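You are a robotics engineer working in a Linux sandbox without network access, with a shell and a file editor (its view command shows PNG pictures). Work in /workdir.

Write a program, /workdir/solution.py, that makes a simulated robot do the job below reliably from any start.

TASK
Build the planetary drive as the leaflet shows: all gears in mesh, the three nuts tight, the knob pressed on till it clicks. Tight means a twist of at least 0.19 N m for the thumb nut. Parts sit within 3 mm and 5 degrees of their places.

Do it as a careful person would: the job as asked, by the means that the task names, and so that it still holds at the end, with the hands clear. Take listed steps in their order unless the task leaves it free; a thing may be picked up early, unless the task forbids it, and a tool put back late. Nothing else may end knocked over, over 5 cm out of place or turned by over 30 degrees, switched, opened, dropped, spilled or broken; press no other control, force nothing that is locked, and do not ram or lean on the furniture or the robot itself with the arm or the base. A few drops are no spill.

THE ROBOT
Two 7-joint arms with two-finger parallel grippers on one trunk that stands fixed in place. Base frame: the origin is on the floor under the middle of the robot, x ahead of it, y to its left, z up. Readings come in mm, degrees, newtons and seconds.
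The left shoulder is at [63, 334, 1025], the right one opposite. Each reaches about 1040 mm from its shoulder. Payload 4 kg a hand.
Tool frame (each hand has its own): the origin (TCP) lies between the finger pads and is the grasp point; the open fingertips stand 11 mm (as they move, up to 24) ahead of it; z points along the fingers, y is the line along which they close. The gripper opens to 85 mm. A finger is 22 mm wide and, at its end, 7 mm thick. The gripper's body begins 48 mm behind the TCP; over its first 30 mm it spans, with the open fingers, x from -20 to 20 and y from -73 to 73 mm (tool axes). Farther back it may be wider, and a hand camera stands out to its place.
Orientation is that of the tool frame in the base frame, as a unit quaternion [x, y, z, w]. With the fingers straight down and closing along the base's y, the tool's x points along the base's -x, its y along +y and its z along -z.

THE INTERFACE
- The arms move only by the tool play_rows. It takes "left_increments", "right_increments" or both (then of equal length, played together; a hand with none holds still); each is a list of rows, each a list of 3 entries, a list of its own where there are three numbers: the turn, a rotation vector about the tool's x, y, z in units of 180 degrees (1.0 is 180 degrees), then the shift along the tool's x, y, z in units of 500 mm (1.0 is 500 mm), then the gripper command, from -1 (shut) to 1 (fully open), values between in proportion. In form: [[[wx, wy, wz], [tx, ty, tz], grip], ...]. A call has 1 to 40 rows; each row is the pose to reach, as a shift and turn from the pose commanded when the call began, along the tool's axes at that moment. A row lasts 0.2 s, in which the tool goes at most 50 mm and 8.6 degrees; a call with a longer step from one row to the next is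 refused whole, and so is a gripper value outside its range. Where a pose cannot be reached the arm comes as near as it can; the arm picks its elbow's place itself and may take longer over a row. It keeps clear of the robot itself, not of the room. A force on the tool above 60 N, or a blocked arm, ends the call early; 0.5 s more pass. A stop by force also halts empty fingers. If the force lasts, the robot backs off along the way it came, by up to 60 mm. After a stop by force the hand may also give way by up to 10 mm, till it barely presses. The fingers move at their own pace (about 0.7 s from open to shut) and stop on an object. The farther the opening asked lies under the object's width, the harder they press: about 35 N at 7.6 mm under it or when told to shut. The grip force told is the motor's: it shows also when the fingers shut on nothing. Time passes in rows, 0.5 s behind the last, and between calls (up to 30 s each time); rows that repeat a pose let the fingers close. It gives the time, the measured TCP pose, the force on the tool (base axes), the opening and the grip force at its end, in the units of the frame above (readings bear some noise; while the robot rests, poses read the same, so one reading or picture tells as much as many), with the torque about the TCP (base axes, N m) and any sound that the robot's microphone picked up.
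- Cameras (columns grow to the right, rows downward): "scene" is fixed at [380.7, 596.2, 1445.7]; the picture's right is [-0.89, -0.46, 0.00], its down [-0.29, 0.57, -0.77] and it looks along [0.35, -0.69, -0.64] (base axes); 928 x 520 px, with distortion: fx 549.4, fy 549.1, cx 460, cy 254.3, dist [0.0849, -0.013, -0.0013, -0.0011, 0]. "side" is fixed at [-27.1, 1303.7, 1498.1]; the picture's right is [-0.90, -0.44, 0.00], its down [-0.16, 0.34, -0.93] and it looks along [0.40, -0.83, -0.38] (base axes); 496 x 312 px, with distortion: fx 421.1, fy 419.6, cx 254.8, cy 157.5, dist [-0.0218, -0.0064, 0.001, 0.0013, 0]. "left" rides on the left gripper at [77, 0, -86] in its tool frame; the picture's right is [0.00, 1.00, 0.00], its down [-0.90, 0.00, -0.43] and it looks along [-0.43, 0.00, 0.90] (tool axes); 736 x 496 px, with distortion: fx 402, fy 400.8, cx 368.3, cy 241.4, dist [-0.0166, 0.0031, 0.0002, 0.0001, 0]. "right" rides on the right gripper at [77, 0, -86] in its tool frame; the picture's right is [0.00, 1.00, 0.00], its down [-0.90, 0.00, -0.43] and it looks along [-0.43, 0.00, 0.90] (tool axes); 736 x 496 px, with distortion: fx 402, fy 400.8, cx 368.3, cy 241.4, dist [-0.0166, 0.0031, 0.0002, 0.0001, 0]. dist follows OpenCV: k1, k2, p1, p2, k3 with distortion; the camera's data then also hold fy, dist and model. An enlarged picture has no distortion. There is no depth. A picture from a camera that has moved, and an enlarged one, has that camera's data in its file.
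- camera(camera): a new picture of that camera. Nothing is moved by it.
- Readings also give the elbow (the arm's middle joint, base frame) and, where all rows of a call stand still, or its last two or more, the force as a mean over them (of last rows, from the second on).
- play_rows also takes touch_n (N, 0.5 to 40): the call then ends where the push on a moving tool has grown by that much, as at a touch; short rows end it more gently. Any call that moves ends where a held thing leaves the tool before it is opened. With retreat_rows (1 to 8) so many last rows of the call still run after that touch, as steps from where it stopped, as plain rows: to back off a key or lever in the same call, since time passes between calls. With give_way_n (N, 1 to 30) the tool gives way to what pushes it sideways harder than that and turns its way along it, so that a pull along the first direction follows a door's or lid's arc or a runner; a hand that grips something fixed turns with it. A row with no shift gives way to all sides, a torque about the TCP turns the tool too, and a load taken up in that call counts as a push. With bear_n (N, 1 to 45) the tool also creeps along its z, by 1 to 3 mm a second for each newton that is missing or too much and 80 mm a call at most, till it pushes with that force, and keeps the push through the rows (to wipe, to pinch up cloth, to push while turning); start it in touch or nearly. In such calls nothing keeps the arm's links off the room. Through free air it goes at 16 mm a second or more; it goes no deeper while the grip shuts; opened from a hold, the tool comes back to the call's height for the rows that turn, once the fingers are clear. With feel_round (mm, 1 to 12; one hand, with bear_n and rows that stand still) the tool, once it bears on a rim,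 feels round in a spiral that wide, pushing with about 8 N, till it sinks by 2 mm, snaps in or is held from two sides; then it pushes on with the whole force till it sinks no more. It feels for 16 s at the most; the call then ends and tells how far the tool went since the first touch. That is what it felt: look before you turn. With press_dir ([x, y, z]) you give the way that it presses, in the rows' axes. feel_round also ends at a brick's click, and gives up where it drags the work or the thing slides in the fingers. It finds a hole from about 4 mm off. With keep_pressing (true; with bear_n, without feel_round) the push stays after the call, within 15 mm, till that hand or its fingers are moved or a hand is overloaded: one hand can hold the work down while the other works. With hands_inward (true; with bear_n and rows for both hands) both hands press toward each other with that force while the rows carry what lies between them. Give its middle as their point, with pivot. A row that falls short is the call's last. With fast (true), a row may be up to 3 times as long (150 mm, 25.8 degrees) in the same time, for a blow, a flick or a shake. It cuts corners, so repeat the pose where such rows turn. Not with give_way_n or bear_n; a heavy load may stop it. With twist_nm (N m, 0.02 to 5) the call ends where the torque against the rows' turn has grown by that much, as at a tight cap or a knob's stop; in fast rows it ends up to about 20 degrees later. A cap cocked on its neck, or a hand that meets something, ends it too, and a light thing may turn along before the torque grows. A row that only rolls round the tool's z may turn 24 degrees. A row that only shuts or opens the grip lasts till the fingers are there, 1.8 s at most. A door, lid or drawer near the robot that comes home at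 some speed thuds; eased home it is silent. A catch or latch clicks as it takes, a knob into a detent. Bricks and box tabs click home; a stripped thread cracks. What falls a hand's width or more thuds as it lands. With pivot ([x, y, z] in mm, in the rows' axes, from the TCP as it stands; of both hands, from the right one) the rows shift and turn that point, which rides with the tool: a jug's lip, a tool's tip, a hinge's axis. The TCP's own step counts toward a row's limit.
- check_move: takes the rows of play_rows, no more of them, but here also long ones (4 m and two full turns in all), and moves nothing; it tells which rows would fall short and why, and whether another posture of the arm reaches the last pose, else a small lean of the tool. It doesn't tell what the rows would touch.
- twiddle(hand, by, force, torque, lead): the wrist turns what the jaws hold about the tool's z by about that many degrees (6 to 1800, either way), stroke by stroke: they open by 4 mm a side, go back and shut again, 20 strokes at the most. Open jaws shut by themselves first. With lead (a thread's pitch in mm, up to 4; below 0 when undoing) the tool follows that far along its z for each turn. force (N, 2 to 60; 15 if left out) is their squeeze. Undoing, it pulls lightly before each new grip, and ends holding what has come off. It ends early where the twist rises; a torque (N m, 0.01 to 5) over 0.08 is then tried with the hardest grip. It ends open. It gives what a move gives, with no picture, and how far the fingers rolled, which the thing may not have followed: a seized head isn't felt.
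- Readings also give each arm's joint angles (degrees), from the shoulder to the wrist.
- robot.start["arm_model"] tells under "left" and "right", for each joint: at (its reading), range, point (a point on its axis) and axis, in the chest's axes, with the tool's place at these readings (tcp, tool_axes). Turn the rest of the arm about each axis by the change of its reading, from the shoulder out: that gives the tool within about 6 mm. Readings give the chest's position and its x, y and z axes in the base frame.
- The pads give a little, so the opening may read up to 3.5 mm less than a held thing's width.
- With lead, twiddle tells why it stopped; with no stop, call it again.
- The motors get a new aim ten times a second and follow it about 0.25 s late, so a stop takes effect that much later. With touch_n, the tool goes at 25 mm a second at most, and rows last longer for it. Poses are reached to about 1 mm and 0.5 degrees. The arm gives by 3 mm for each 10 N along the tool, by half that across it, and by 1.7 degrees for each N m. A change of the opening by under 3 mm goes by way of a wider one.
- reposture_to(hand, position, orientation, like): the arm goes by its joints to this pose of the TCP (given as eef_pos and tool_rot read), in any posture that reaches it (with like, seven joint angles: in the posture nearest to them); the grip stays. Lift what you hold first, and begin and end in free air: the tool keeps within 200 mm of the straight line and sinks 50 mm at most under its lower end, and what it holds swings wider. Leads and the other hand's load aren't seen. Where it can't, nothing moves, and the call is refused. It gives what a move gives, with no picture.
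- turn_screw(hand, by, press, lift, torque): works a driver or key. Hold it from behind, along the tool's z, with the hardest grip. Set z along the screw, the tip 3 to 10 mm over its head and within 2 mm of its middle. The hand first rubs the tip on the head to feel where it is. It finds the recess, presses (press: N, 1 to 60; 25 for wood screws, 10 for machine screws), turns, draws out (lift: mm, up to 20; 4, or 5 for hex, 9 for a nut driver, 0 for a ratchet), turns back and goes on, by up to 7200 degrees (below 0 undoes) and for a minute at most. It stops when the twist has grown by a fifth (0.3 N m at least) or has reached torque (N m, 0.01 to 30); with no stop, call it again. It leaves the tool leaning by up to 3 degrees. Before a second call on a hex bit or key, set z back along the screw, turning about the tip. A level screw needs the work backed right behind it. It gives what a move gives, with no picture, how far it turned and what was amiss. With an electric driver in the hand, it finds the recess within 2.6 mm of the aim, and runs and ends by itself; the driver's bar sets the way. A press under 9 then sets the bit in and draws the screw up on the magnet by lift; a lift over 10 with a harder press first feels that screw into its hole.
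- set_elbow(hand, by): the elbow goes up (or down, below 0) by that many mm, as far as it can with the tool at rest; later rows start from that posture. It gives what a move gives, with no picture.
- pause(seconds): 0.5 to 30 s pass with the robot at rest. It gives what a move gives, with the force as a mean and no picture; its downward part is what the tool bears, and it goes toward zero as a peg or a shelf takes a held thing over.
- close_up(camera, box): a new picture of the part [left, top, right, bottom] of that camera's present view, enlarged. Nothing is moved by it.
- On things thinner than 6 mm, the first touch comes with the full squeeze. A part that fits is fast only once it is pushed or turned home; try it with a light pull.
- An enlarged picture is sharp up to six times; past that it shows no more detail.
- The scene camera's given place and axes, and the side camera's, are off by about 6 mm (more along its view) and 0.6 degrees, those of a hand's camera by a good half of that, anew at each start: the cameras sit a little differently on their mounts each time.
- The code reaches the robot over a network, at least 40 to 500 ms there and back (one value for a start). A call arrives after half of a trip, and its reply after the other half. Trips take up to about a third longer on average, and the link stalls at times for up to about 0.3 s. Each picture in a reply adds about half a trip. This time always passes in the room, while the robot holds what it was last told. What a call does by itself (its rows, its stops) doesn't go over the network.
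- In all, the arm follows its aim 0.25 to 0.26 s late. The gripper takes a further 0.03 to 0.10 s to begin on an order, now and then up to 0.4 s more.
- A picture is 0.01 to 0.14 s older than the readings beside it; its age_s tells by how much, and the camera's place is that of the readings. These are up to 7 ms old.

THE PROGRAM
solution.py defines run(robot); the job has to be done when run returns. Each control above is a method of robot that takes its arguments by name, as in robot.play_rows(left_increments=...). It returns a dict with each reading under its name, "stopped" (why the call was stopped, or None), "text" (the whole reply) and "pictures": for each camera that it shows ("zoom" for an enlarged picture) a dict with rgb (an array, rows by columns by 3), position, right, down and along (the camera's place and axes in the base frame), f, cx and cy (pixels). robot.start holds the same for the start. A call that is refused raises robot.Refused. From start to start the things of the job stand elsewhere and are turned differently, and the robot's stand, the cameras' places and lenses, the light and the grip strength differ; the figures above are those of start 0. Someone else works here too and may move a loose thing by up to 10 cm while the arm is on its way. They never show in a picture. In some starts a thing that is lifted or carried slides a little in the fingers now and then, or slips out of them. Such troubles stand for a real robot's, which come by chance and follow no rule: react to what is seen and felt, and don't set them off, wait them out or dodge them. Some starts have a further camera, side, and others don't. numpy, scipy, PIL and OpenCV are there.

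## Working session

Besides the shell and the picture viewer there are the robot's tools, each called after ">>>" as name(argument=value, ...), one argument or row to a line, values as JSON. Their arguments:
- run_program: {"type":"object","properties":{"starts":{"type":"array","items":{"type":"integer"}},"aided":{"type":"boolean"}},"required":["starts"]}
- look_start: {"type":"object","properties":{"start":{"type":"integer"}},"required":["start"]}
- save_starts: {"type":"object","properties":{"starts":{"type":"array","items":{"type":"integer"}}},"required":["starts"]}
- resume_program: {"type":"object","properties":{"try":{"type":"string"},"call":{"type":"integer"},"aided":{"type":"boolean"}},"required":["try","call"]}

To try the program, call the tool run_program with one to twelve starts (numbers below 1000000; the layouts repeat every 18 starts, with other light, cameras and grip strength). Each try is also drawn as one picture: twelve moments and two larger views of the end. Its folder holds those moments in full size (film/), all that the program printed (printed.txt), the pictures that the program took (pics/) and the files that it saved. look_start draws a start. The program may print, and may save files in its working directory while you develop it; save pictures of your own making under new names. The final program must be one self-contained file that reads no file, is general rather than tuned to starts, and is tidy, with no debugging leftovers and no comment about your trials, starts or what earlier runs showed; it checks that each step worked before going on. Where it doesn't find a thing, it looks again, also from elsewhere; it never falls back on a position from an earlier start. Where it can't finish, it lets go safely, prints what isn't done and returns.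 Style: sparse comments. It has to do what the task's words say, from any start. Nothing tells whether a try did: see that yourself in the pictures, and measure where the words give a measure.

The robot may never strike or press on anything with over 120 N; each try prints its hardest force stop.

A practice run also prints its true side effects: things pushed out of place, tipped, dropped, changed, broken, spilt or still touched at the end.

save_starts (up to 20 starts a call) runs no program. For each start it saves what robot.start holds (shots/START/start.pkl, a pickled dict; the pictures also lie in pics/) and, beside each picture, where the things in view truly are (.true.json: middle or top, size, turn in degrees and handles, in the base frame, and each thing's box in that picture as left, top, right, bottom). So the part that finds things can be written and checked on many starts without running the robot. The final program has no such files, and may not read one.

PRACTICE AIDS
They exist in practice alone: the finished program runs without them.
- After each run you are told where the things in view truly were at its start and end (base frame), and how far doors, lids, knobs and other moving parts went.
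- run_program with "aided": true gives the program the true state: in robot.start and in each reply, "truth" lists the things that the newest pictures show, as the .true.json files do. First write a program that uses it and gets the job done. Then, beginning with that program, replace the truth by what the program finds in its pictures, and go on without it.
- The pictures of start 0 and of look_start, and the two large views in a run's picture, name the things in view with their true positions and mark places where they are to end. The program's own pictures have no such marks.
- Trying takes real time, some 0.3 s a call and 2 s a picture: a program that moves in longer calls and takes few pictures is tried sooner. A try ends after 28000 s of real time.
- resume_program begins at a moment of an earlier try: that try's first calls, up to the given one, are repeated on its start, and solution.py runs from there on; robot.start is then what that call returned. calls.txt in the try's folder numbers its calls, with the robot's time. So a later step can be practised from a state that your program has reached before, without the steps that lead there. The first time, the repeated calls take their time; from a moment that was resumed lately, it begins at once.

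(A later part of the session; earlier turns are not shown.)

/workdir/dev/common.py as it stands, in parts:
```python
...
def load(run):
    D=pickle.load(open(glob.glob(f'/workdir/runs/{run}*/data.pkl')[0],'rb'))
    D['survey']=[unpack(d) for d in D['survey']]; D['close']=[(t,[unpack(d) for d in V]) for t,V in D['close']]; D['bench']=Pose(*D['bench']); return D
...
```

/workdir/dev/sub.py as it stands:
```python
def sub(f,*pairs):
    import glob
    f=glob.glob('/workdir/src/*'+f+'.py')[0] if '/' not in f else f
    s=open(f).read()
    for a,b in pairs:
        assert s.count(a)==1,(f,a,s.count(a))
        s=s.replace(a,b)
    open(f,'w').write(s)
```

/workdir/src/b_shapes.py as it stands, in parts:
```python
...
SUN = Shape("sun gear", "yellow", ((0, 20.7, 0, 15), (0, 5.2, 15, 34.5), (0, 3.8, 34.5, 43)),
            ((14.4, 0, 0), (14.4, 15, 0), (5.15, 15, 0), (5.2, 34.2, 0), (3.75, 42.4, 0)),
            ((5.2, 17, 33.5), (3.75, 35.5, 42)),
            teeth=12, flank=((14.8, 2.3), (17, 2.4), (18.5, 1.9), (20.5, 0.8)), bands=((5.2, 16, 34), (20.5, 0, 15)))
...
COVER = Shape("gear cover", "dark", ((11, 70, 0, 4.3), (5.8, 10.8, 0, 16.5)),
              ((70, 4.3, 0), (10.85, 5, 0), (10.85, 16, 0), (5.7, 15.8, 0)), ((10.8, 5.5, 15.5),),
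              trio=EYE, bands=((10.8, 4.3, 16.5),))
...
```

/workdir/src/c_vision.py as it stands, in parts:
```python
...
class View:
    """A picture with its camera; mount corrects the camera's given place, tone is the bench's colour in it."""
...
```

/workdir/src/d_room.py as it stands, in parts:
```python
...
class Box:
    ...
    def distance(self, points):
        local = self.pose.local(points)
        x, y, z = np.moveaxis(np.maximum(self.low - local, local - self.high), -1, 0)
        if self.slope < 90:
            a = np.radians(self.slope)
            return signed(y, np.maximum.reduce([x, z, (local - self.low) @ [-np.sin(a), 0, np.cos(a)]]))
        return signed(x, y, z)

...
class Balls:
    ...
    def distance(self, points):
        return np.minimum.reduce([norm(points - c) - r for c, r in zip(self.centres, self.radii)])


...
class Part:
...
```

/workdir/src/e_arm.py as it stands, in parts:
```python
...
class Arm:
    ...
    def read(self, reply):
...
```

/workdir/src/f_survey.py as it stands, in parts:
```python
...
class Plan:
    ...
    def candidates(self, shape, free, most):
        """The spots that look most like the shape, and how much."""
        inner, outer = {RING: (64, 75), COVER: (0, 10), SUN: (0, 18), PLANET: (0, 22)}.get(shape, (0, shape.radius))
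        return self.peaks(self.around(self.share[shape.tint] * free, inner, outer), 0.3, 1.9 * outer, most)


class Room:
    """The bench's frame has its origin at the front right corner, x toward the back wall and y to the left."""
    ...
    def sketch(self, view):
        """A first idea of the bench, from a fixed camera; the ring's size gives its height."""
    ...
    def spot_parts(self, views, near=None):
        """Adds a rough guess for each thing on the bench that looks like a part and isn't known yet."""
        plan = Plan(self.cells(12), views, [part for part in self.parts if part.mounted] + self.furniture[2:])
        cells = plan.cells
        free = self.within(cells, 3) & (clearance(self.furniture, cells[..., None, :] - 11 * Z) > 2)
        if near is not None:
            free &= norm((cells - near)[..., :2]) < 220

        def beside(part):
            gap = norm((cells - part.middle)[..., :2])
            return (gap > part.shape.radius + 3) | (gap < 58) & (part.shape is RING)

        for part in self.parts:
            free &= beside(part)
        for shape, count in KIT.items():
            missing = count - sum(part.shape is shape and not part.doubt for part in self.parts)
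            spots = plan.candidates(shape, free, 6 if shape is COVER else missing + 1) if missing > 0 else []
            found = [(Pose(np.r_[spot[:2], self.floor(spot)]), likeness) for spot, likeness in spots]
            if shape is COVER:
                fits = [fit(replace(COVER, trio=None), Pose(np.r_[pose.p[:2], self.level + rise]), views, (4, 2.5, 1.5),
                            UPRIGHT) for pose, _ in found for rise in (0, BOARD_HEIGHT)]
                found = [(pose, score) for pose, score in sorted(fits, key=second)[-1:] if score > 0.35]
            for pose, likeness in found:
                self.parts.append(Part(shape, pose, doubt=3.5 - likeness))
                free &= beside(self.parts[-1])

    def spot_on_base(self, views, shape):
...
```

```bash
            place = arm.carry(spins(self.seat(step), step.shape.period), rise, sweep=sweep)
            if not doubtful or self.base_stayed():
                break
            self.inspect()
        for _ in range(2):
            arm.gauge_load()
            goal = place @ arm.hold.inv()
            arm.align(goal + (step.travel + 3) * Z, 1)
        return goal

    def slide_on(self, step, goal):
        """Lets the load down to its seat, and jiggles it where it catches. True if it got there."""
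        arm = self.hand
        entry = goal + (step.travel + 3) * Z
        arm.play(line(entry, entry + -7 * Z, shift=1) + line(entry + -7 * Z, goal + -2 * Z, shift=2), touch_n=4)
        for force in (5, 8, 12):
            if arm.tcp.p[2] - goal.p[2] > 1:
                arm.feel(arm.tcp.p[2] - goal.p[2] + 2, force)
            if arm.tcp.p[2] - goal.p[2] > 1.2:
                about, most = arm.load.pose.p, np.degrees(1.6 / step.shape.radius)
                path = [arm.tcp.turned(turn(most * np.sin(t / 3) * Z), about) + t / 25 * toward(np.array(50. * t))
                        for t in range(1, 29)]
                arm.play(path + [arm.tcp] * 2, bear_n=force / 2, press_dir=(-arm.tcp.R[2]).tolist())
        return arm.tcp.p[2] - goal.p[2] < 1.5

    def start_nut(self, step, goal):
        """Turns a nut onto its thread. True if it withstands a light pull."""
        arm = self.hand
        arm.play(line(goal + (step.travel + 3) * Z, goal, shift=0.8), touch_n=3)
        start = Pose(np.r_[goal.p[:2], arm.tcp.p[2] - 1], goal.R)
        path = helix(start, (goal @ arm.hold).p, FIRST_STROKE)
        arm.play(path + path[-1:], twist_nm=TWIST)
        return not arm.feel(4, 2.5, 0.6) and arm.holds()

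    def press_knob(self, step, goal):
        """Presses the knob onto the shaft. True once it has clicked."""
        arm = self.hand
        arm.heard = ""
        arm.play(line(goal + (step.travel + 3) * Z, goal, shift=1), touch_n=3)
        for force in (6, 12, 20, 30):
            arm.feel(arm.tcp.p[2] - goal.p[2] + force / 2, force, 1)
            if "snap" in arm.heard or "click" in arm.heard:
                return True
            if force > 10 and arm.tcp.p[2] - goal.p[2] > step.travel - 1:
                break
        return False

    def confirm(self, step, part):
        """Checks from two sides that a part sits as it should, and notes how."""
        part.mounted = True
        views, seat = self.inspect(), self.seat(step)
        pose, score = fit(step.shape, part.pose, self.room.screened(views, part), free=UPRIGHT)
        if score < 0.5:
            pose, score = max((pose, score + 0.05), locate(step.shape, part.pose, self.room.screened(views, part)), key=second)
        off, spin = seat.local(pose.p), wrap(pose.yaw - seat.yaw, step.shape.period or 1e-6)
        highest = step.travel if step.shape is NUT else 2
        if score < 0.3 or pose.tilt > 4 or norm(off[:2]) > 2 or not -2 < off[2] < highest or abs(spin) > 4:
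            part.mounted, part.doubt = False, 1
            raise Trouble(f"the {step.shape.name} doesn't sit right")
        part.pose, self.seated[step] = pose, part

    def mount(self, step):
        part = self.fetch(step)
        insert = {NUT: self.start_nut, KNOB: self.press_knob}.get(step.shape, self.slide_on)
        for _ in range(3):
            if insert(step, self.offer(step)):
                self.hand.release()
                self.hand.withdraw()
                part.pose = part.pose.levelled()
                return self.confirm(step, part)
            self.hand.withdraw()
            self.inspect()
        raise Trouble(f"the {step.shape.name} won't go on")

    def take_nut(self, nut):
        """Brings the fingers round a started nut, so that they can turn it far. Gives that sweep."""
        for arm in self.nearest(nut.middle):
            self.use(arm)
            options = []
            for lean, sweep in product(range(0, 49, 8), (150, 120, 90, 60)):
                out, up, cost = side_grips(NUT, NUT.bands[0], lean, True)
                R, best, width = stance(0, lean), cost.argmin(), 2 * NUT.radius
                tool = Pose(out[best] * X + up[best] * Z - fingertip(width) * R[:, 2], R)
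                costs = arm.costs_to_put(nut, tool, width + 2, spins(nut.pose), sweep) + cost[best] + 200 / sweep
                options += [(sweep, Grasp(Pose(np.zeros(3)).spun(i * SPIN_STEP) @ tool, width, width + 9, costs[i]))
                            for i in np.flatnonzero(np.isfinite(costs))]
            if options:
                sweep, _ = min(options, key=lambda option: option[1].cost)
                arm.reach_for(nut, [grasp for other, grasp in options if other == sweep], sweep)
                return sweep
        raise Trouble("no arm can turn the thumb nut")

    def tighten(self, step):
        """Runs a nut down stroke by stroke, till it twice withstands the twist."""
        nut = self.seated[step]
        sweep = self.take_nut(nut)
        arm, axis = self.hand, nut.pose.p
        start, wide = arm.goal, arm.opening
        height, stops = axis[2] - self.seat(step).p[2], 0
        for _ in range(int((height + 2) * 360 / sweep) + 3):
            stroke = helix(start, axis, sweep)
            free = arm.play([start] * 4 + stroke + stroke[-1:], openings=[wide, wide - 7] + [0] * (len(stroke) + 3),
                            twist_nm=TWIST)
            stops = 0 if free else stops + 1
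            turned = norm(rotvec(arm.tcp.R @ start.R.T))
            arm.grip(wide)
            if stops > 1 and turned < 35:
                break
            sunk = np.clip(height, 0, turned / 360)
            start, height = start + -sunk * Z, height - sunk
            arm.play(helix(start, axis, turned)[::-1] + [start] * 2)
        arm.withdraw()
        views, seat = self.room.screened(self.inspect(), nut), self.seat(step)
        nut.pose, _ = max((fit(NUT, seat + rise * Z, views, free=UPRIGHT) for rise in range(0, 8)), key=second)
        if stops < 2 or norm(nut.pose.p - seat.p) > 1.5:
            raise Trouble("the thumb nut is not tight")

    # ------------ the whole

    def recover(self):
        """After trouble: gets the hand free and clear, and looks for what it has lost."""
        arm = self.hand
        if arm:
            arm.read(self.robot.pause(seconds=2))
            lost = arm.load if arm.load and not arm.holds() else None
            if lost:
                self.room.parts.remove(lost)
                arm.load = None
            arm.withdraw()
            if arm.load:
                self.set_down(standing=arm.hold.axis[2] < -0.4)
            if lost:
                views = self.look_round(lost.middle * [1, 1, 0] + self.room.level * Z)
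                self.room.spot_parts(views, lost.middle)
                if self.room.base.distance(lost.middle) < 80:
                    self.room.spot_on_base(views, lost.shape)

    def carry_out(self, step):
        if step not in self.seated:
            self.mount(step)
        if step.shape is NUT:
            self.tighten(step)
        self.done.append(step)

    def build(self):
        self.prepare()
        for step in STEPS:
            for attempt in range(ATTEMPTS):
                try:
                    if attempt:
                        self.recover()
                    self.carry_out(step)
                    break
                except (Trouble, self.robot.Refused) as trouble:
                    print(f"Retrying: {trouble}.")
            else:
                raise Trouble(f"gave up on the {step.shape.name}")

    def finish(self):
        """Lets go of anything still held, on whatever is beneath it, and takes the hands clear."""
        for arm in self.hands:
            if arm.load:
                arm.feel(250, 3, 4)
                arm.release()
                arm.withdraw()
            arm.park()


def run(robot):
    job = Job(robot)
    for task in (job.build, job.finish):
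        try:
            task()
        except (Trouble, robot.Refused) as trouble:
            print(f"Stopped: {trouble}.")
    left = [step.shape.name for step in STEPS if step not in job.done]
    print("Not done: " + ", ".join(left) + "." if left else "The planetary drive is built.")
E
python3 - <<'E'
exec(open('/workdir/dev/sub.py').read())
sub('d_room',('''        return np.vstack(self.hulls())[:, 2].min()
''','''        return np.vstack(self.hulls())[:, 2].min()

    @property
    def top(self):
        return np.vstack(self.hulls())[:, 2].max()
'''))
sub('grasp',("        self.align(goal, 1.1)\n","        self.align(goal, 1.1)\n        self.goal = goal\n"))
s=open('/workdir/src/d_zlocate.py').read()
a=s.index('def coverage'); b=s.index('def rough_poses')
open('/workdir/src/d_zlocate.py','w').write(s[:a]+s[b:])
E
cat > dev/trace.py <<'E'


# ==== dev trace
import time as _time, functools as _ft, pickle as _pk, traceback as _tb
np.set_printoptions(precision=2,suppress=True,linewidth=200)
_T=dict(t=0,n=0,pic=0,job=None,log=None,last=None)
def _log(*a):
    if _T['log'] is None: _T['log']=open('trace.txt','w',buffering=1)
    print(f"{_T['t']:.0f} c{_T['n']}",*[round(float(x),2) if isinstance(x,(float,np.floating)) else x for x in a],file=_T['log'])
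def _wrap(owner,name,after=None,before=None):
    f=owner[name] if isinstance(owner,dict) else getattr(owner,name)
    def g(*a,**k):
        b=before(*a,**k) if before else None
        try: r=f(*a,**k)
        except Trouble as e:
            if not getattr(e,'logged',0): _log('!!',name,str(e)[:200]); e.logged=1
            raise
        if after: after(r,b,*a,**k)
        return r
    if isinstance(owner,dict): owner[name]=g
    else: setattr(owner,name,g)
class _Robot:
    def __init__(s,r): s.r=r; s.start=r.start; s.Refused=r.Refused
    def __getattr__(s,n):
        def g(**k):
            _T['n']+=1
            try: o=getattr(s.r,n)(**k)
            except s.r.Refused as e: _log('REFUSED',n,str(e)[:150]); raise
            _T['t']=o.get('t',_T['t'])
            side='left' if 'left_increments' in k else 'right'
            opts={a:b for a,b in k.items() if a in('touch_n','bear_n','twist_nm')}
            if o.get('heard') or (o.get('stopped') and not opts) or 'out of reach' in o['text']: _log('  *',n,o.get('heard'),str(o.get('stopped'))[:110],'OOR'*('out of reach' in o['text']))
            if opts: _log('    ',opts,'STOP' if o['stopped'] else '',np.array(o[side+'_eef_pos']),np.array(o[side+'_wrist_force']),o[side+'_gripper_width'])
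            return o
        return g
def _last(r,b,*a,**k): _T['last']=r[1]; _T.setdefault('sc',[]).append(round(float(r[1]),2))
_wrap(globals(),'fit',_last)
_wrap(globals(),'locate',lambda r,b,s,g,V:_log('  locate',s.name,len(V),r[0].p,'tilt',round(r[0].tilt),r[1]))
_wrap(Arm,'calibrate',lambda r,b,a,p:_log('calib',a.side,len(r),a.mount.p,a.tone))
_wrap(Room,'spot_parts',lambda r,b,m,*a:_log('spot',[(p.shape.name[-4:],*p.pose.p[:2].round().astype(int).tolist(),round(float(p.doubt),1)) for p in m.parts if p not in b]),lambda m,*a:list(m.parts))
_wrap(Room,'spot_on_base',lambda r,b,m,*a:_log('spot base',[(p.shape.name[-4:],*p.pose.p[:2].round().astype(int).tolist(),round(float(p.doubt),1)) for p in m.parts if p not in b]),lambda m,*a:list(m.parts))
def _b(j): _T['sc']=[]; return j.room.base.pose
_wrap(Job,'inspect',lambda r,b,j:_log('  inspect',j.hand.side,j.room.base.pose.p-b.p,wrap(j.room.base.pose.yaw-b.yaw),_T['sc'][0],_T['sc'][-1]),_b)
_wrap(Job,'base_stayed',lambda r,b,j:_log('  stayed',r,_T['last']))
_wrap(Hand,'reach_for',lambda g,b,a,p,*x:_log('  reach',a.side,p.shape.name,'lean',round(np.degrees(np.arctan2(g.tool.R[2,0],-g.tool.R[2,2]))),'world',round(180-a.tcp.tilt),'cost',g.cost,'glance',_T['last'],x[1:]))
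def _g(a): _T['sc']=[]; return a.hold
_wrap(Hand,'gauge_load',lambda r,b,a:_log('  load',a.hold.at(a.load.shape.height/2)-b.at(a.load.shape.height/2),rotvec(a.hold.R@b.R.T),_T['sc'][:2],max(_T['sc'][-27:]),a.width),_g)
_wrap(Job,'offer',lambda g,b,j,s:_log('  offer',g.p))
for _n in('slide_on','start_nut','press_knob'): _wrap(Job,_n,lambda r,b,j,s,g:_log('  inserted',r,j.hand.tcp.p-g.p))
_wrap(Job,'confirm',lambda r,b,j,s,p:_log('  seated',j.seat(s).local(p.pose.p),wrap(p.pose.yaw-j.seat(s).yaw,s.shape.period or 1e-6),_T['last']))
_wrap(Job,'tighten',lambda r,b,j,s:_log('  tight',j.seat(s).local(j.seated[s].pose.p)))
_wrap(Job,'set_down',lambda r,b,j,standing:_log('  set down',standing))
for _n in('recover','survey','rearrange'): _wrap(Job,_n,None,lambda *a,_n=_n:_log(_n))
def _state(j):
    f=lambda P:[P.p.round(3).tolist(),rotvec(P.R).round(3).tolist()]; m=j.room
    box=lambda B:[(f(b.pose),np.array(b.low,float).tolist(),np.array(b.high,float).tolist(),b.slope) for b in B]
    return dict(call=_T['n'],bench=f(m.bench),depth=float(m.depth),furn=box(m.furniture),boards=box(m.boards),parts=[(p.shape.name,f(p.pose),float(p.doubt),p.mounted) for p in m.parts],
      arms=[(f(a.mount),np.mean(a.offsets,0).tolist(),None if a.tone is None else a.tone.tolist(),a.parked,float(a.opening)) for a in j.arms],hands=[j.arms.index(a) for a in j.hands],hand=j.hand and j.arms.index(j.hand),
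      seated=[(STEPS.index(s),m.parts.index(p)) for s,p in j.seated.items()],done=len(j.done),model=j.robot.start['arm_model'])
def _step(j,s):
    _log('STEP',STEPS.index(s),s.shape.name)
    with open('states.txt','a') as o: o.write(repr(_state(j))+'\n')
_wrap(Job,'carry_out',None,_step)
if 'STATE' in globals():
    def _prepare(j):
        g=lambda a:Pose(np.array(a[0]),turn(a[1])); m=j.room; S=STATE; shapes={s.name:s for s in(BASE,*KIT)}
        box=lambda B:[Box(g(a),np.array(l),np.array(h),s) for a,l,h,s in B]
        m.bench,m.depth,m.furniture,m.boards=g(S['bench']),S['depth'],box(S['furn']),box(S['boards']); m.parts=[Part(shapes[n],g(a),d,k) for n,a,d,k in S['parts']]; m.base=m.parts[0]
        for a,(mo,o,t,pk,op) in zip(j.arms,S['arms']): a.mount=g(mo); a.offsets=[np.array(o)]*30; a.tone=t and np.array(t); a.parked=pk; a.opening=op
        j.hands=[j.arms[i] for i in S['hands']]; j.hand=None if S['hand'] is None else j.arms[S['hand']]
        j.seated={STEPS[s]:m.parts[p] for s,p in S['seated']}; j.done=STEPS[:S['done']]
    Job.prepare=_prepare
    _co=Job.carry_out
    Job.carry_out=lambda j,s:None if s in j.done or STEPS.index(s)>STATE.get('last',99) else _co(j,s)
_run=run
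def run(robot):
    r=_Robot(robot)
    if 'STATE' in globals():
        _T['n']=STATE['call']
        st=dict(r.pause(seconds=.5)); st['arm_model']=STATE['model']; st['pictures']={h:r.camera(camera=h)['pictures'][h] for h in('left','right')}; r.start=st
    try: _run(r)
    except Exception: _log(_tb.format_exc()); raise
    _log('END')
E
cat > build.sh <<'E'
cd /workdir; cat src/*.py "$@" > solution.py; python3 -m pyflakes solution.py 2>/dev/null; python3 -c "import solution" && wc -l solution.py
E
sh build.sh dev/trace.py; python3 dev/an12.py 0 3 | cut -c1-250
```

```text
1888 solution.py
005 bench [ 519.32 -528.63  740.9 ] 0.1 524.0 base [ 0.55  0.46 15.9 ] -0.1 [5.6  0.9  1.56]
   bad [('brass bush', 'sun gear', 1), ('thumb nut', 'thumb nut', 3)] extra 3 [('brass bush', [98.0, 180.0]), ('hand knob', [314.0, 592.0]), ('thumb nut', [310.0, 566.0])] [[198.0, 424.0], [198.0, 154.0], [130.0, 126.0]] 2
012_start4 bench [706.   101.14 741.15] 45.1 522.0 base [ 0.47  0.47 16.15] -0.3 [3.5  0.64 0.84]
   bad [('planet gear', 'planet gear', 3)] extra 0 [] [[196.0, 426.0], [204.0, 156.0], [118.0, 128.0]] 2
```

```bash
cd /workdir && python3 - <<'E'
exec(open('/workdir/dev/sub.py').read())
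sub('survey',('''            missing = count - sum(part.shape is shape and not part.doubt for part in self.parts)
            spots = plan.candidates(shape, free, 6 if shape is COVER else missing + 1) if missing > 0 else []
''','''            doubts = [part.doubt for part in self.parts if part.shape is shape]
            if doubts.count(0) == count:
                continue
            missing = max(count - len(doubts), 0)
            spots = plan.candidates(shape, free, 6 if shape is COVER else missing + 1)
'''),
('''            for pose, likeness in found:
                self.parts.append(Part(shape, pose, doubt=3.5 - likeness))
                free &= beside(self.parts[-1])
''','''            found = [Part(shape, pose, doubt=3.5 - likeness) for pose, likeness in found]
            self.parts += found
            for part in found[:missing]:
                free &= beside(part)
'''),
("inner, outer), 0.3, 1.9 * outer, most)","inner, outer), 0.5 if shape is SUN else 0.35,\n                          1.9 * outer, most)"))
sub('job',('''pose, 0
                    return
''','''pose, 0
                    self.room.parts = [other for other in self.room.parts
                                       if not other.doubt or part.distance(other.middle) > min(other.shape.radius / 2, 6)]
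                    return
'''))
E
sh build.sh dev/trace.py; python3 dev/an12.py 0 1 2 3 4 5 6 7 8| grep bad | cut -c1-150
```

```text
1895 solution.py
   bad [('thumb nut', 'thumb nut', 3)] extra 3 [('brass bush', [256.0, 218.0]), ('hand knob', [314.0, 592.0]), ('thumb nut', [314.0, 584.0])] [[198.0,
   bad [('sun gear', 'sun gear', 4), ('hand knob', 'hand knob', 3)] extra 0 [] [[198.0, 424.0], [214.0, 152.0], [120.0, 124.0]] 2
   bad [] extra 0 [] [[200.0, 426.0], [206.0, 154.0], [116.0, 126.0]] 2
   bad [('planet gear', 'planet gear', 3)] extra 0 [] [[196.0, 426.0], [204.0, 156.0], [118.0, 128.0]] 2
   bad [('sun gear', 'sun gear', 4)] extra 0 [] [[201.0, 427.0], [208.0, 154.0], [118.0, 126.0]] 2
   bad [] extra 0 [] [[198.0, 426.0], [208.0, 154.0], [118.0, 126.0]] 2
   bad [('hand knob', 'hand knob', 6)] extra 0 [] [[194.0, 424.0], [208.0, 154.0], [118.0, 126.0]] 2
   bad [('sun gear', 'sun gear', 4)] extra 1 [('thumb nut', [278.0, 594.0])] [[200.0, 426.0], [198.0, 154.0], [126.0, 126.0]] 2
   bad [] extra 0 [] [[190.0, 428.0], [208.0, 154.0], [118.0, 128.0]] 2
```

>>> run_program(
  starts=[15,11],
)

```text
start 15: the program ran to its end; ended at 3239 s after 1110 calls; force stops 0; side effects: none; picture: runs/013_start15/film.png
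truly, at the start (base frame, mm): drive base middle [736.0, -74.0, 783.0], turned -89.0 degrees; brass bush middle [629.0, 7.0, 748.0], turned 111.0 degrees; planet gear middle [729.0, 269.0, 755.0], turned -125.0 degrees; brass bush middle [575.0, -138.0, 748.0], turned -6.0 degrees; planet gear middle [536.0, 44.0, 747.0], turned -49.0 degrees; brass bush middle [705.0, 36.0, 748.0], turned 110.0 degrees; planet gear middle [560.0, 285.0, 747.0], turned -174.0 degrees; sun gear middle [561.0, -268.0, 762.0], turned -161.0 degrees; ring gear middle [735.0, 138.0, 755.0], turned -90.0 degrees; gear cover middle [720.0, -400.0, 756.0], turned 135.0 degrees; thumb nut middle [618.0, -122.0, 747.0], turned -40.0 degrees; thumb nut middle [557.0, -180.0, 747.0], turned -89.0 degrees; thumb nut middle [740.0, -257.0, 755.0], turned -82.0 degrees; hand knob middle [571.0, -68.0, 750.0], turned 55.0 degrees; ring gear board middle [707.0, 185.0, 744.0], turned -90.0 degrees; new pinion middle [677.0, 410.0, 754.0], turned -90.0 degrees
truly, at the end (base frame, mm): drive base middle [735.0, -76.0, 783.0], turned -92.0 degrees; brass bush middle [775.0, -77.0, 806.0], turned 102.0 degrees; planet gear middle [716.0, -41.0, 805.0], turned 119.0 degrees; brass bush middle [716.0, -41.0, 806.0], turned -16.0 degrees; planet gear middle [714.0, -111.0, 805.0], turned -119.0 degrees; brass bush middle [714.0, -110.0, 806.0], turned 106.0 degrees; planet gear middle [775.0, -78.0, 805.0], turned 142.0 degrees; sun gear middle [735.0, -76.0, 820.0], turned -152.0 degrees; ring gear middle [735.0, -77.0, 805.0], turned -74.0 degrees; gear cover middle [735.0, -75.0, 823.0], turned 148.0 degrees; thumb nut middle [775.0, -77.0, 826.0], turned -102.0 degrees; thumb nut middle [715.0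, -40.0, 826.0], turned -60.0 degrees; thumb nut middle [740.0, -257.0, 755.0], turned -82.0 degrees; hand knob middle [571.0, -68.0, 750.0], turned 55.0 degrees; sun gear board middle [707.0, -305.0, 744.0], turned -90.0 degrees; new pinion middle [677.0, 410.0, 754.0], turned -90.0 degrees
Retrying: the thumb nut is not tight.
Retrying: the thumb nut is not tight.
Retrying: the thumb nut is not tight.
Retrying: the thumb nut is not tight.
Retrying: the thumb nut is not tight.
Retrying: the thumb nut is not tight.
Retrying: the thumb nut is not tight.
Retrying: the thumb nut is not tight.
Retrying: the thumb nut is not tight.
Retrying: the thumb nut is not tight.
Retrying: the thumb nut is not tight.
Retrying: the thumb nut is not tight.
Retrying: the thumb nut is not tight.
Retrying: the right arm finds no way to the thumb nut.
Retrying: the right arm finds no way to the thumb nut.
Retrying: the right arm finds no way to the thumb nut.
Retrying: the right arm finds no way to the thumb nut.
Retrying: the right arm finds no way to the thumb nut.
Retrying: the right arm finds no way to the thumb nut.
Retrying: the right arm finds no way to the thumb nut.
Retrying: the right arm finds no way to the thumb nut.
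Retrying: the right arm finds no way to the thumb nut.
Stopped: gave up on the thumb nut.
Not done: thumb nut, thumb nut, hand knob.

start 11: the program ran to its end; ended at 85 s after 32 calls; force stops 0; side effects: none; picture: runs/013_start11/film.png
truly, at the start (base frame, mm): drive base middle [686.0, -167.0, 783.0], turned 95.0 degrees; brass bush middle [567.0, -195.0, 748.0], turned 163.0 degrees; planet gear middle [718.0, 196.0, 755.0], turned 133.0 degrees; brass bush middle [883.0, -426.0, 748.0], turned 39.0 degrees; planet gear middle [954.0, 143.0, 747.0], turned 139.0 degrees; brass bush middle [603.0, -341.0, 756.0], turned -65.0 degrees; planet gear middle [555.0, -95.0, 747.0], turned -1.0 degrees; sun gear middle [784.0, -388.0, 770.0], turned 44.0 degrees; ring gear middle [731.0, 33.0, 755.0], turned -89.0 degrees; gear cover middle [743.0, -525.0, 756.0], turned 172.0 degrees; thumb nut middle [535.0, -502.0, 747.0], turned -170.0 degrees; thumb nut middle [605.0, -268.0, 752.0], turned 0.0 degrees; thumb nut middle [708.0, -313.0, 755.0], turned 171.0 degrees; hand knob middle [560.0, 246.0, 750.0], turned -62.0 degrees; ring gear board middle [702.0, 80.0, 744.0], turned -89.0 degrees; sun gear board middle [694.0, -420.0, 744.0], turned -95.0 degrees
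truly, at the end (base frame, mm): drive base middle [686.0, -167.0, 783.0], turned 95.0 degrees; brass bush middle [567.0, -195.0, 748.0], turned 163.0 degrees; planet gear middle [718.0, 196.0, 755.0], turned 133.0 degrees; brass bush middle [883.0, -426.0, 748.0], turned 39.0 degrees; planet gear middle [954.0, 143.0, 747.0], turned 139.0 degrees; brass bush middle [603.0, -341.0, 756.0], turned -65.0 degrees; planet gear middle [555.0, -95.0, 747.0], turned -1.0 degrees; sun gear middle [784.0, -388.0, 770.0], turned 44.0 degrees; ring gear middle [731.0, 33.0, 755.0], turned -89.0 degrees; gear cover middle [743.0, -525.0, 756.0], turned 172.0 degrees; thumb nut middle [535.0, -502.0, 747.0], turned -170.0 degrees; thumb nut middle [605.0, -268.0, 752.0], turned 0.0 degrees; thumb nut middle [708.0, -313.0, 755.0], turned 171.0 degrees; hand knob middle [560.0, 246.0, 750.0], turned -62.0 degrees; knurled nut middle [636.0, 500.0, 830.0], turned -90.0 degrees; shaft bracket middle [677.0, 500.0, 823.0], turned -90.0 degrees
Stopped: the right arm was stopped: stopped in row 34 (right hand): the arm was blocked (upper arm on something outside); the commanded pose is now the measured one.
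Not done: brass bush, brass bush, brass bush, planet gear, planet gear, planet gear, sun gear, ring gear, gear cover, thumb nut, thumb nut, thumb nut, hand knob.
```

```bash
cd /workdir; grep -v "{'" runs/013_start15/trace.txt | cut -c1-130 | head -150
```

```text
47 c15 calib left 6 [ 5.56 -0.67 -7.47] [-0.02  0.03  4.79]
102 c36 calib right 6 [-0.08  2.17 -3.43] [0.03 0.   4.83]
117 c44 spot [('gear', 736, 138, 2.5), ('over', 720, -400, 2.8), ('gear', 562, 283, 2.5), ('gear', 730, 268, 2.5), ('gear', 541, 4
117 c44 STEP 0 brass bush
137 c49   inspect left [-0.67  0.11 -0.47] 0.1 0.68 0.67
143 c53   locate brass bush 2 [628.35   7.35 741.23] tilt 1 0.63
157 c58   reach left brass bush lean 24 world 24 cost 1.5 glance 0.82 ()
161 c61   load [-1.45  0.34  1.91] [-0.  0.  0.] [0.89, 0.84] 0.89 13.7
165 c63   stayed True 0.87
165 c64   load [ 0.4   0.03 -0.5 ] [-0. -0. -0.] [0.91, 0.83] 0.91 13.7
169 c67   load [ 0.02  0.01 -0.03] [-0. -0. -0.] [0.91, 0.85] 0.91 13.7
171 c68   offer [774.42 -72.03 830.29]
177 c69   inserted True [-0.01 -0.25 -0.8 ]
189 c76   inspect left [ 0.2  -0.33  0.2 ] 0.15 0.65 0.65
189 c76   seated [-0.1   0.19  0.98] -0.0 0.57
189 c76 STEP 1 brass bush
203 c81   inspect right [ 0.43  0.35 -0.01] -0.11 0.74 0.74
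210 c85   locate brass bush 2 [ 575.31 -137.88  741.45] tilt 0 0.79
224 c91   reach right brass bush lean 8 world 8 cost 1.13 glance 0.94 ()
229 c94   load [-0.29  0.34 -0.38] [-0.  0.  0.] [0.87, 0.87] 0.87 14.2
232 c96   stayed True 0.83
232 c97   load [-0.18  0.02  0.32] [-0.  0. -0.] [0.85, 0.87] 0.87 14.2
239 c102   load [-0.07  0.    0.09] [ 0.  0. -0.] [0.86, 0.88] 0.88 14.2
239 c102   offer [715.72 -37.35 828.8 ]
253 c106   inserted True [ 0.81 -0.45  0.42]
264 c113   inspect right [ 0.31 -0.24  0.43] 0.14 0.76 0.76
264 c113   seated [0.37 0.06 0.7 ] -0.0 0.71
264 c113 STEP 2 brass bush
272 c117   locate brass bush 2 [705.61  35.93 741.86] tilt 0 0.89
290 c124   reach right brass bush lean 8 world 8 cost 1.34 glance 0.97 ()
295 c127   load [-0.36  0.34  0.22] [-0. -0. -0.] [0.9, 0.91] 0.91 13.3
298 c129   stayed True 0.73
298 c130   load [ 0.03  0.   -0.11] [0. 0. 0.] [0.9, 0.92] 0.92 13.3
302 c133   load [-0.11  0.01  0.12] [ 0.  0. -0.] [0.9, 0.92] 0.92 13.3
302 c133   offer [ 716.27 -109.94  829.13]
309 c135   inserted True [-0.32  0.63  0.37]
320 c142   inspect right [-0.24  0.01 -0.21] -0.06 0.74 0.74
320 c142   seated [-0.38  0.1   0.48] 0.0 0.69
320 c142 STEP 3 planet gear
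333 c147   inspect left [-0.4   0.3  -0.59] -0.02 0.68 0.68
340 c151   locate planet gear 2 [559.66 285.2  741.51] tilt 1 0.5
348 c153   locate planet gear 3 [559.71 285.   741.54] tilt 0 0.48
372 c159   reach left planet gear lean 24 world 24 cost 1.46 glance 0.8 ()
376 c162   load [ 0.26  0.24 -0.31] [ 0.17 -0.92 -0.09] [0.63, 0.65] 0.65 49.6
381 c164   stayed True 0.81
381 c165   load [0.06 0.01 0.01] [-0.03  0.19 -0.06] [0.64, 0.64] 0.64 49.6
385 c168   load [ 0.05 -0.03 -0.  ] [0.13 0.28 0.1 ] [0.65, 0.65] 0.65 49.6
387 c169   offer [774.94 -72.15 823.74]
416 c176   inserted False [ 1.02 -0.49  1.63]
424 c181   inspect left [-0.06 -0.23 -0.12] -0.06 0.66 0.66
427 c183   stayed True 0.78
427 c184   load [-0.    0.05 -0.04] [ 0.11 -1.06  0.1 ] [0.64, 0.67] 0.67 49.6
433 c188   load [-0.11 -0.01  0.1 ] [-0.  0. -0.] [0.66, 0.64] 0.66 49.6
433 c188   offer [774.94 -71.84 823.69]
463 c195   inserted True [0.51 0.3  1.25]
474 c202   inspect left [-0.06 -0.31 -0.04] 0.06 0.69 0.69
474 c202   seated [0.29 0.95 0.12] 0.15 0.62
474 c202 STEP 4 planet gear
482 c206   locate planet gear 2 [728.62 268.79 749.09] tilt 0 0.51
499 c214   reach left planet gear lean 16 world 16 cost 1.29 glance 0.77 ()
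504 c217   load [ 0.38  0.24 -0.88] [-0.02 -0.66 -0.32] [0.63, 0.65] 0.65 49.4
509 c219   stayed True 0.66
509 c220   load [ 0.03 -0.01 -0.04] [ 0.04 -0.32  0.08] [0.68, 0.68] 0.68 49.4
516 c225   load [-0.03 -0.    0.02] [-0.06  0.2  -0.05] [0.68, 0.68] 0.68 49.4
518 c226   offer [715.08 -39.21 824.47]
548 c233   inserted True [ 1.36 -1.32  1.43]
559 c240   inspect left [0.23 0.2  0.18] -0.07 0.69 0.69
559 c240   seated [ 0.68 -1.    0.09] 0.64 0.59
559 c240 STEP 5 planet gear
566 c244   locate planet gear 2 [535.08  44.05 741.09] tilt 1 0.49
576 c246   locate planet gear 3 [535.22  44.04 741.14] tilt 0 0.46
591 c251   reach left planet gear lean 16 world 16 cost 1.43 glance 0.77 ()
595 c254   load [ 0.42  0.67 -0.6 ] [ 0.2  -0.62 -0.26] [0.67, 0.7] 0.7 49.5
599 c256   stayed True 0.7
599 c257   load [-0.   -0.01 -0.03] [ 0.29 -0.58  0.08] [0.65, 0.65] 0.65 49.5
604 c260   load [-0.03  0.    0.03] [-0.05  0.04 -0.  ] [0.68, 0.68] 0.68 49.5
604 c260   offer [ 716.99 -109.04  824.48]
634 c267   inserted True [ 1.09 -0.76  1.33]
644 c274   inspect left [-0.31 -0.09  0.05] -0.08 0.68 0.68
644 c274   seated [ 0.76 -0.36 -0.1 ] 0.04 0.59
644 c274 STEP 6 sun gear
657 c279   inspect right [0.57 0.23 0.23] 0.03 0.79 0.79
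664 c283   locate sun gear 2 [ 561.42 -267.9   741.62] tilt 0 0.68
680 c290   reach right sun gear lean 8 world 8 cost 0.58 glance 0.82 ()
685 c293   load [-0.52  0.51  0.56] [0.53 0.23 0.34] [0.69, 0.72] 0.72 10.5
689 c295   stayed True 0.69
689 c296   load [-0.06 -0.07  0.11] [-0.03  0.19  0.11] [0.71, 0.7] 0.71 10.5
694 c300   load [ 0.51  0.02 -0.74] [ 0.12 -0.23  0.03] [0.73, 0.73] 0.73 10.5
696 c301   offer [735.69 -72.77 843.05]
709 c305   inserted True [ 0.65 -0.62  0.92]
721 c312   inspect right [ 0.22 -0.39  0.58] -0.09 0.73 0.73
721 c312   seated [ 0.32 -0.15 -0.15] 0.66 0.72
721 c312 STEP 7 ring gear
734 c317   inspect left [-0.74  0.66 -0.51] 0.15 0.64 0.64
741 c321   locate ring gear 2 [734.59 138.1  749.16] tilt 0 0.75
753 c327   reach left ring gear lean 8 world 8 cost 1.37 glance 0.8 ()
758 c330   load [ 0.07  0.46 -0.03] [ 0.17 -0.13  0.34] [0.8, 0.82] 0.82 15.1
762 c332   stayed True 0.65
762 c333   load [ 0.06  0.11 -0.04] [ 0.18 -0.    0.08] [0.82, 0.82] 0.82 15.1
766 c336   load [ 0.07 -0.06  0.14] [-0.02  0.02  0.05] [0.82, 0.82] 0.82 15.1
766 c336   offer [668.33 -71.52 828.27]
780 c340   inserted True [ 0.33 -1.29  0.94]
795 c347   inspect left [0.33 0.08 0.61] -0.02 0.61 0.61
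795 c347   seated [ 0.3  -0.99 -0.36] 0.33 0.8
795 c347 STEP 8 gear cover
807 c352   inspect right [ 0.52 -0.42 -0.24] -0.09 0.7 0.7
816 c356   locate gear cover 2 [ 720.18 -400.35  749.08] tilt 0 0.84
826 c361   reach right gear cover lean 8 world 8 cost 1.0 glance 0.82 ()
831 c364   load [-0.26  0.4  -0.86] [-0.05  0.02  0.24] [0.84, 0.85] 0.85 20.7
839 c368   stayed True 0.98
839 c369   load [0.02 0.06 0.02] [ 0.35 -0.1   0.09] [0.84, 0.85] 0.85 20.7
843 c372   load [-0.04 -0.02  0.13] [-0.07  0.38  0.12] [0.87, 0.87] 0.87 20.7
843 c372   offer [739.89 -73.94 846.51]
850 c374   inserted True [-0.56  0.19  0.98]
861 c381   inspect right [-0.1  -0.31  0.05] -0.1 0.74 0.74
861 c381   seated [0.09 0.49 0.83] -0.37 0.83
861 c381 STEP 9 thumb nut
867 c385   locate thumb nut 2 [ 617.99 -122.32  741.34] tilt 1 0.69
887 c394   reach right thumb nut lean 24 world 24 cost 0.81 glance 0.86 ()
892 c397   load [ 0.06  0.3  -0.51] [-0.06 -0.53 -0.03] [0.77, 0.78] 0.78 24.7
896 c399   stayed True 0.87
896 c400   load [-0.13 -0.01  0.23] [0.06 0.17 0.03] [0.75, 0.75] 0.75 24.7
898 c402   load [-0.21  0.01  0.3 ] [0.07 0.19 0.03] [0.78, 0.78] 0.78 24.7
898 c402   offer [774.86 -74.99 850.61]
907 c405   inserted True [0.88 2.62 5.88]
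919 c412   inspect right [ 0.08  0.22 -0.73] -0.27 0.65 0.65
919 c412   seated [0.14 0.32 6.24] -0.0 0.68
932 c417   reach right thumb nut lean 32 world 32 cost 1.94 glance 0.84 (120,)
1258 c504   inspect right [-0.37  0.25  0.21] 0.4 0.75 0.75
1258 c504 !! tighten the thumb nut is not tight
1258 c504 recover
1262 c505 STEP 9 thumb nut
1271 c510   reach right thumb nut lean 32 world 32 cost 2.03 glance 0.86 (120,)
1402 c546   inspect right [-0.17 -0.1  -0.14] -0.12 0.76 0.75
1402 c546 !! tighten the thumb nut is not tight
1402 c546 recover
1407 c547 STEP 9 thumb nut
1417 c553   reach right thumb nut lean 32 world 32 cost 2.02 glance 0.85 (120,)
1538 c589   inspect right [ 0.15 -0.15 -0.04] -0.12 0.76 0.76
1538 c589 !! tighten the thumb nut is not tight
1538 c589 recover
1543 c590 STEP 9 thumb nut
1553 c596   reach right thumb nut lean 32 world 32 cost 2.02 glance 0.85 (120,)
1680 c632   inspect right [-0.03  0.02  0.25] -0.52 0.8 0.8
1680 c632 !! tighten the thumb nut is not tight
1680 c632 recover
1687 c634 STEP 9 thumb nut
1702 c641   reach right thumb nut lean 32 world 32 cost 2.02 glance 0.85 (120,)
1801 c674   inspect right [ 0.25 -0.4   0.56] 0.1 0.75 0.75
1801 c674 !! tighten the thumb nut is not tight
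```

```bash
cd /workdir && awk '$1>=385 && $1<=416 || $1>=898 && $1<=907' runs/013_start15/trace.txt | grep "{" | cut -c1-110;  awk '$1>=932 && $1<=1402' runs/013_start15/trace.txt | sed "s/{'twist_nm': 0.28}//" | cut -c1-110; grep -c . runs/013_start15/calls.txt; sed -n '480,484p' runs/013_start15/calls.txt | cut -c1-400; tail -22 runs/013_start15/trace.txt | head -6; cat runs/013_start11/trace.txt
```

```text
391 c170      {'touch_n': 4} STOP [776.1 -72.3 824.5] [-0.2  0.6 -0.2] 49.6
393 c171      {'touch_n': 5}  [775.9 -72.5 824.5] [ 0.3 -0.6  3.6] 49.6
400 c172      {'bear_n': 2.5}  [775.5 -73.3 824.1] [-0.8 -1.8  2.9] 49.6
401 c173      {'touch_n': 8}  [775.7 -73.  824.1] [-0.6 -0.4  4.6] 49.6
408 c174      {'bear_n': 4.0}  [775.8 -72.5 824.4] [ 0.1 -1.9  0.9] 49.6
410 c175      {'touch_n': 12}  [775.8 -72.5 824.3] [-1.9  0.3  7.5] 49.6
416 c176      {'bear_n': 6.0}  [776.2 -72.6 824.3] [ 0.4 -1.4  4.7] 49.6
902 c403      {'touch_n': 3} STOP [775.6 -74.  855.8] [ 1.4  0.8 -3.1] 24.7
905 c404      {'twist_nm': 0.28}  [775.5 -72.5 855.8] [ 3.9 -1.1 -1.8] 24.7
907 c405      {'touch_n': 2.5} STOP [775.6 -72.4 855.8] [ 1.5 -0.5  0. ] 24.7
932 c417      {'touch_n': 5}  [775.1 -77.9 855.6] [-0.2 -0.7 -0.3] 33.1
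932 c417   reach right thumb nut lean 32 world 32 cost 1.94 glance 0.84 (120,)
938 c418        [773.3 -69.9 855. ] [-4.  -1.9 -0.6] 24.9
950 c421        [773.  -69.8 853.9] [ 1.  -0.4  0. ] 24.7
962 c424        [772.3 -69.1 854.1] [-3.7  0.4  0.9] 24.6
974 c427        [772.9 -69.6 853.8] [-2.5 -3.4 -0.3] 24.7
986 c430        [772.7 -69.7 853.7] [0.3 0.8 2.6] 24.7
997 c433        [772.7 -69.8 853.5] [ 3.5 -0.6  0.3] 24.8
1010 c436        [772.8 -69.8 852.2] [ 2.4  0.3 -1.9] 24.9
1022 c439        [772.8 -69.5 851.2] [ 4.6 -0.1 -1. ] 24.8
1036 c442        [773.2 -70.  851.9] [ 1.5 -2.8 -0.3] 24.8
1047 c445        [772.5 -69.5 851.7] [-2.9 -1.   1.7] 24.9
1059 c448        [772.9 -69.6 851.5] [0.4 0.4 1.3] 24.5
1071 c451        [773.2 -70.1 850. ] [ 3.  -0.3 -1. ] 24.9
1083 c454        [772.9 -70.  849.8] [ 1.3 -0.6 -0.2] 24.5
1094 c457        [772.8 -69.9 850.6] [0.  0.4 2.3] 24.3
1106 c460        [772.5 -69.3 849.3] [ 2.6 -0.2 -0.2] 24.6
1118 c463        [773.  -69.7 849. ] [ 0.1 -2.3  1.6] 24.5
1130 c466        [773.3 -70.  850.1] [ 3.7 -0.5  0.2] 24.1
1143 c469        [773.2 -69.8 848.6] [-1.8 -1.3  0.2] 24.8
1155 c472        [773.4 -70.  848.3] [ 1.4 -2.6  0.8] 25.0
1164 c475       STOP [774.8 -76.7 848.4] [0.  2.6 0. ] 24.6
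1173 c478        [775.5 -72.4 849.4] [ 2.8 -2.1  0.4] 24.8
1187 c481        [775.9 -72.6 849.1] [ 3.6 -2.4  0. ] 24.9
1196 c484       STOP [775.  -75.9 848.9] [ 1.2  1.5 -0.5] 24.3
1206 c487        [773.6 -70.5 846.9] [-2.5 -1.6  1.1] 24.7
1218 c490       STOP [773.8 -71.7 848.7] [2.5 0.7 0.2] 24.4
1230 c493        [771.7 -68.9 848.2] [1.4 2.3 1.7] 24.9
1241 c496        [772.1 -69.1 849.2] [-0.9 -1.1  1.9] 24.9
1258 c504   inspect right [-0.37  0.25  0.21] 0.4 0.75 0.75
1258 c504 !! tighten the thumb nut is not tight
1258 c504 recover
1262 c505 STEP 9 thumb nut
1271 c510      {'touch_n': 5}  [775.5 -78.1 848.1] [ 0.3 -0.3  0.3] 33.6
1271 c510   reach right thumb nut lean 32 world 32 cost 2.03 glance 0.86 (120,)
1277 c511        [774.9 -72.1 850. ] [ 2.2 -1.6  2.5] 24.7
1289 c514        [772.7 -69.7 848.3] [ 1.2  0.1 -0.1] 24.8
1301 c517        [772.6 -69.9 849.1] [-0.1  0.8  0.1] 24.8
1312 c520        [774.9 -71.8 848.9] [ 0.9 -3.1  1.4] 24.7
1324 c523        [772.7 -69.8 848.3] [-1.7 -0.1  1.3] 24.7
1336 c526       STOP [773.6 -70.9 849.6] [-0.7  0.2 -0.3] 24.8
1348 c529        [771.2 -68.3 848.8] [-0.4  2.3 -0.2] 24.6
1360 c532        [772.7 -69.8 848.2] [ 0.2 -2.7  0.4] 24.9
1372 c535        [772.6 -69.9 849.2] [ 0.6  0.  -0.6] 24.9
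1386 c538        [771.7 -68.9 848.8] [2.7 3.3 1.1] 24.9
1402 c546   inspect right [-0.17 -0.1  -0.14] -0.12 0.76 0.75
1402 c546 !! tighten the thumb nut is not tight
1402 c546 recover
1110
480 1179.2 s play_rows
481 1187.1 s play_rows
482 1188.9 s play_rows
483 1193.6 s play_rows
484 1196.4 s play_rows
3212 c1101 recover
3216 c1102 STEP 10 thumb nut
3216 c1102 !! reach_for the right arm finds no way to the thumb nut
3216 c1102 recover
3219 c1103 STEP 10 thumb nut
3219 c1103 !! reach_for the right arm finds no way to the thumb nut
53 c19 calib left 8 [2.49 1.06 5.85] [-0.01  0.    4.74]
82 c31   * play_rows None stopped in row 34 (right hand): the arm was blocked (upper arm on something outside); the commanded pose is no 
82 c31 !! calibrate the right arm was stopped: stopped in row 34 (right hand): the arm was blocked (upper arm on something outside); the commanded pose is now the measured one
84 c32 END
```

```bash
cd /workdir && ls runs/013_start11 runs/013_start11/pics | head -50 | tr '\n' ' '; cat runs/013_start11/calls.txt | tail -14 | tr '\n' ';'; cat > dev/an15.py <<'E'
exec(open('/workdir/dev/common.py').read())
for s in sorted(os.listdir('/workdir/shots'),key=int):
    st=pickle.load(open(f'/workdir/shots/{s}/start.pkl','rb')); r=Room(); r.sketch(View(st['pictures']['scene']))
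    print(s,r.bench.p.round(),round(r.bench.yaw),round(r.depth),end=' | ')
E
python3 dev/an15.py
```

```text
runs/013_start11: calls.txt film film.png pics printed.txt solution.py trace.txt  runs/013_start11/pics: 000_left.json 000_left.png 000_right.json 000_right.png 000_scene.json 000_scene.png 000_side.json 000_side.png 004_left.json 004_left.png 006_left.json 006_left.png 009_left.json 009_left.png 011_left.json 011_left.png 014_left.json 014_left.png 019_left.json 019_left.png 022_left.json 022_left.png 024_left.json 024_left.png 027_left.json 027_left.png 029_left.json 029_left.png 032_left.json 032_left.png 036_right.json 036_right.png 038_right.json 038_right.png 19 53.2 s camera;20 56.2 s play_rows;21 56.3 s camera;22 59.6 s play_rows;23 59.7 s camera;24 61.8 s play_rows;25 61.9 s camera;26 64.7 s play_rows;27 69.0 s play_rows;28 69.0 s camera;29 72.8 s play_rows;30 72.8 s camera;31 81.5 s play_rows;32 84.5 s play_rows;0 [ 516. -510.  732.] 0 524 | 1 [ 521. -522.  740.] 0 512 | 2 [ 523. -451.  737.] 0 512 | 3 [ 503. -526.  741.] 0 532 | 4 [693.  78. 742.] 45 532 | 5 [ 512. -508.  745.] 0 524 | 6 [ 509. -485.  746.] 0 532 | 7 [ 514. -470.  723.] 0 524 | 8 [ 498. -524.  747.] 0 524 | 9 [ 508. -607.  745.] 0 524 | 10 [725. -33. 739.] 44 527 | 11 [ 510. -585.  747.] 0 520 | 12 [ 503. -462.  739.] 0 536 | 13 [ 510. -503.  737.] 0 544 | 14 [ 514. -516.  759.] 0 500 | 15 [ 525. -468.  745.] 0 508 | 16 [ 501. -519.  736.] 0 532 | 17 [ 509. -537.  749.] 0 520 | 
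```

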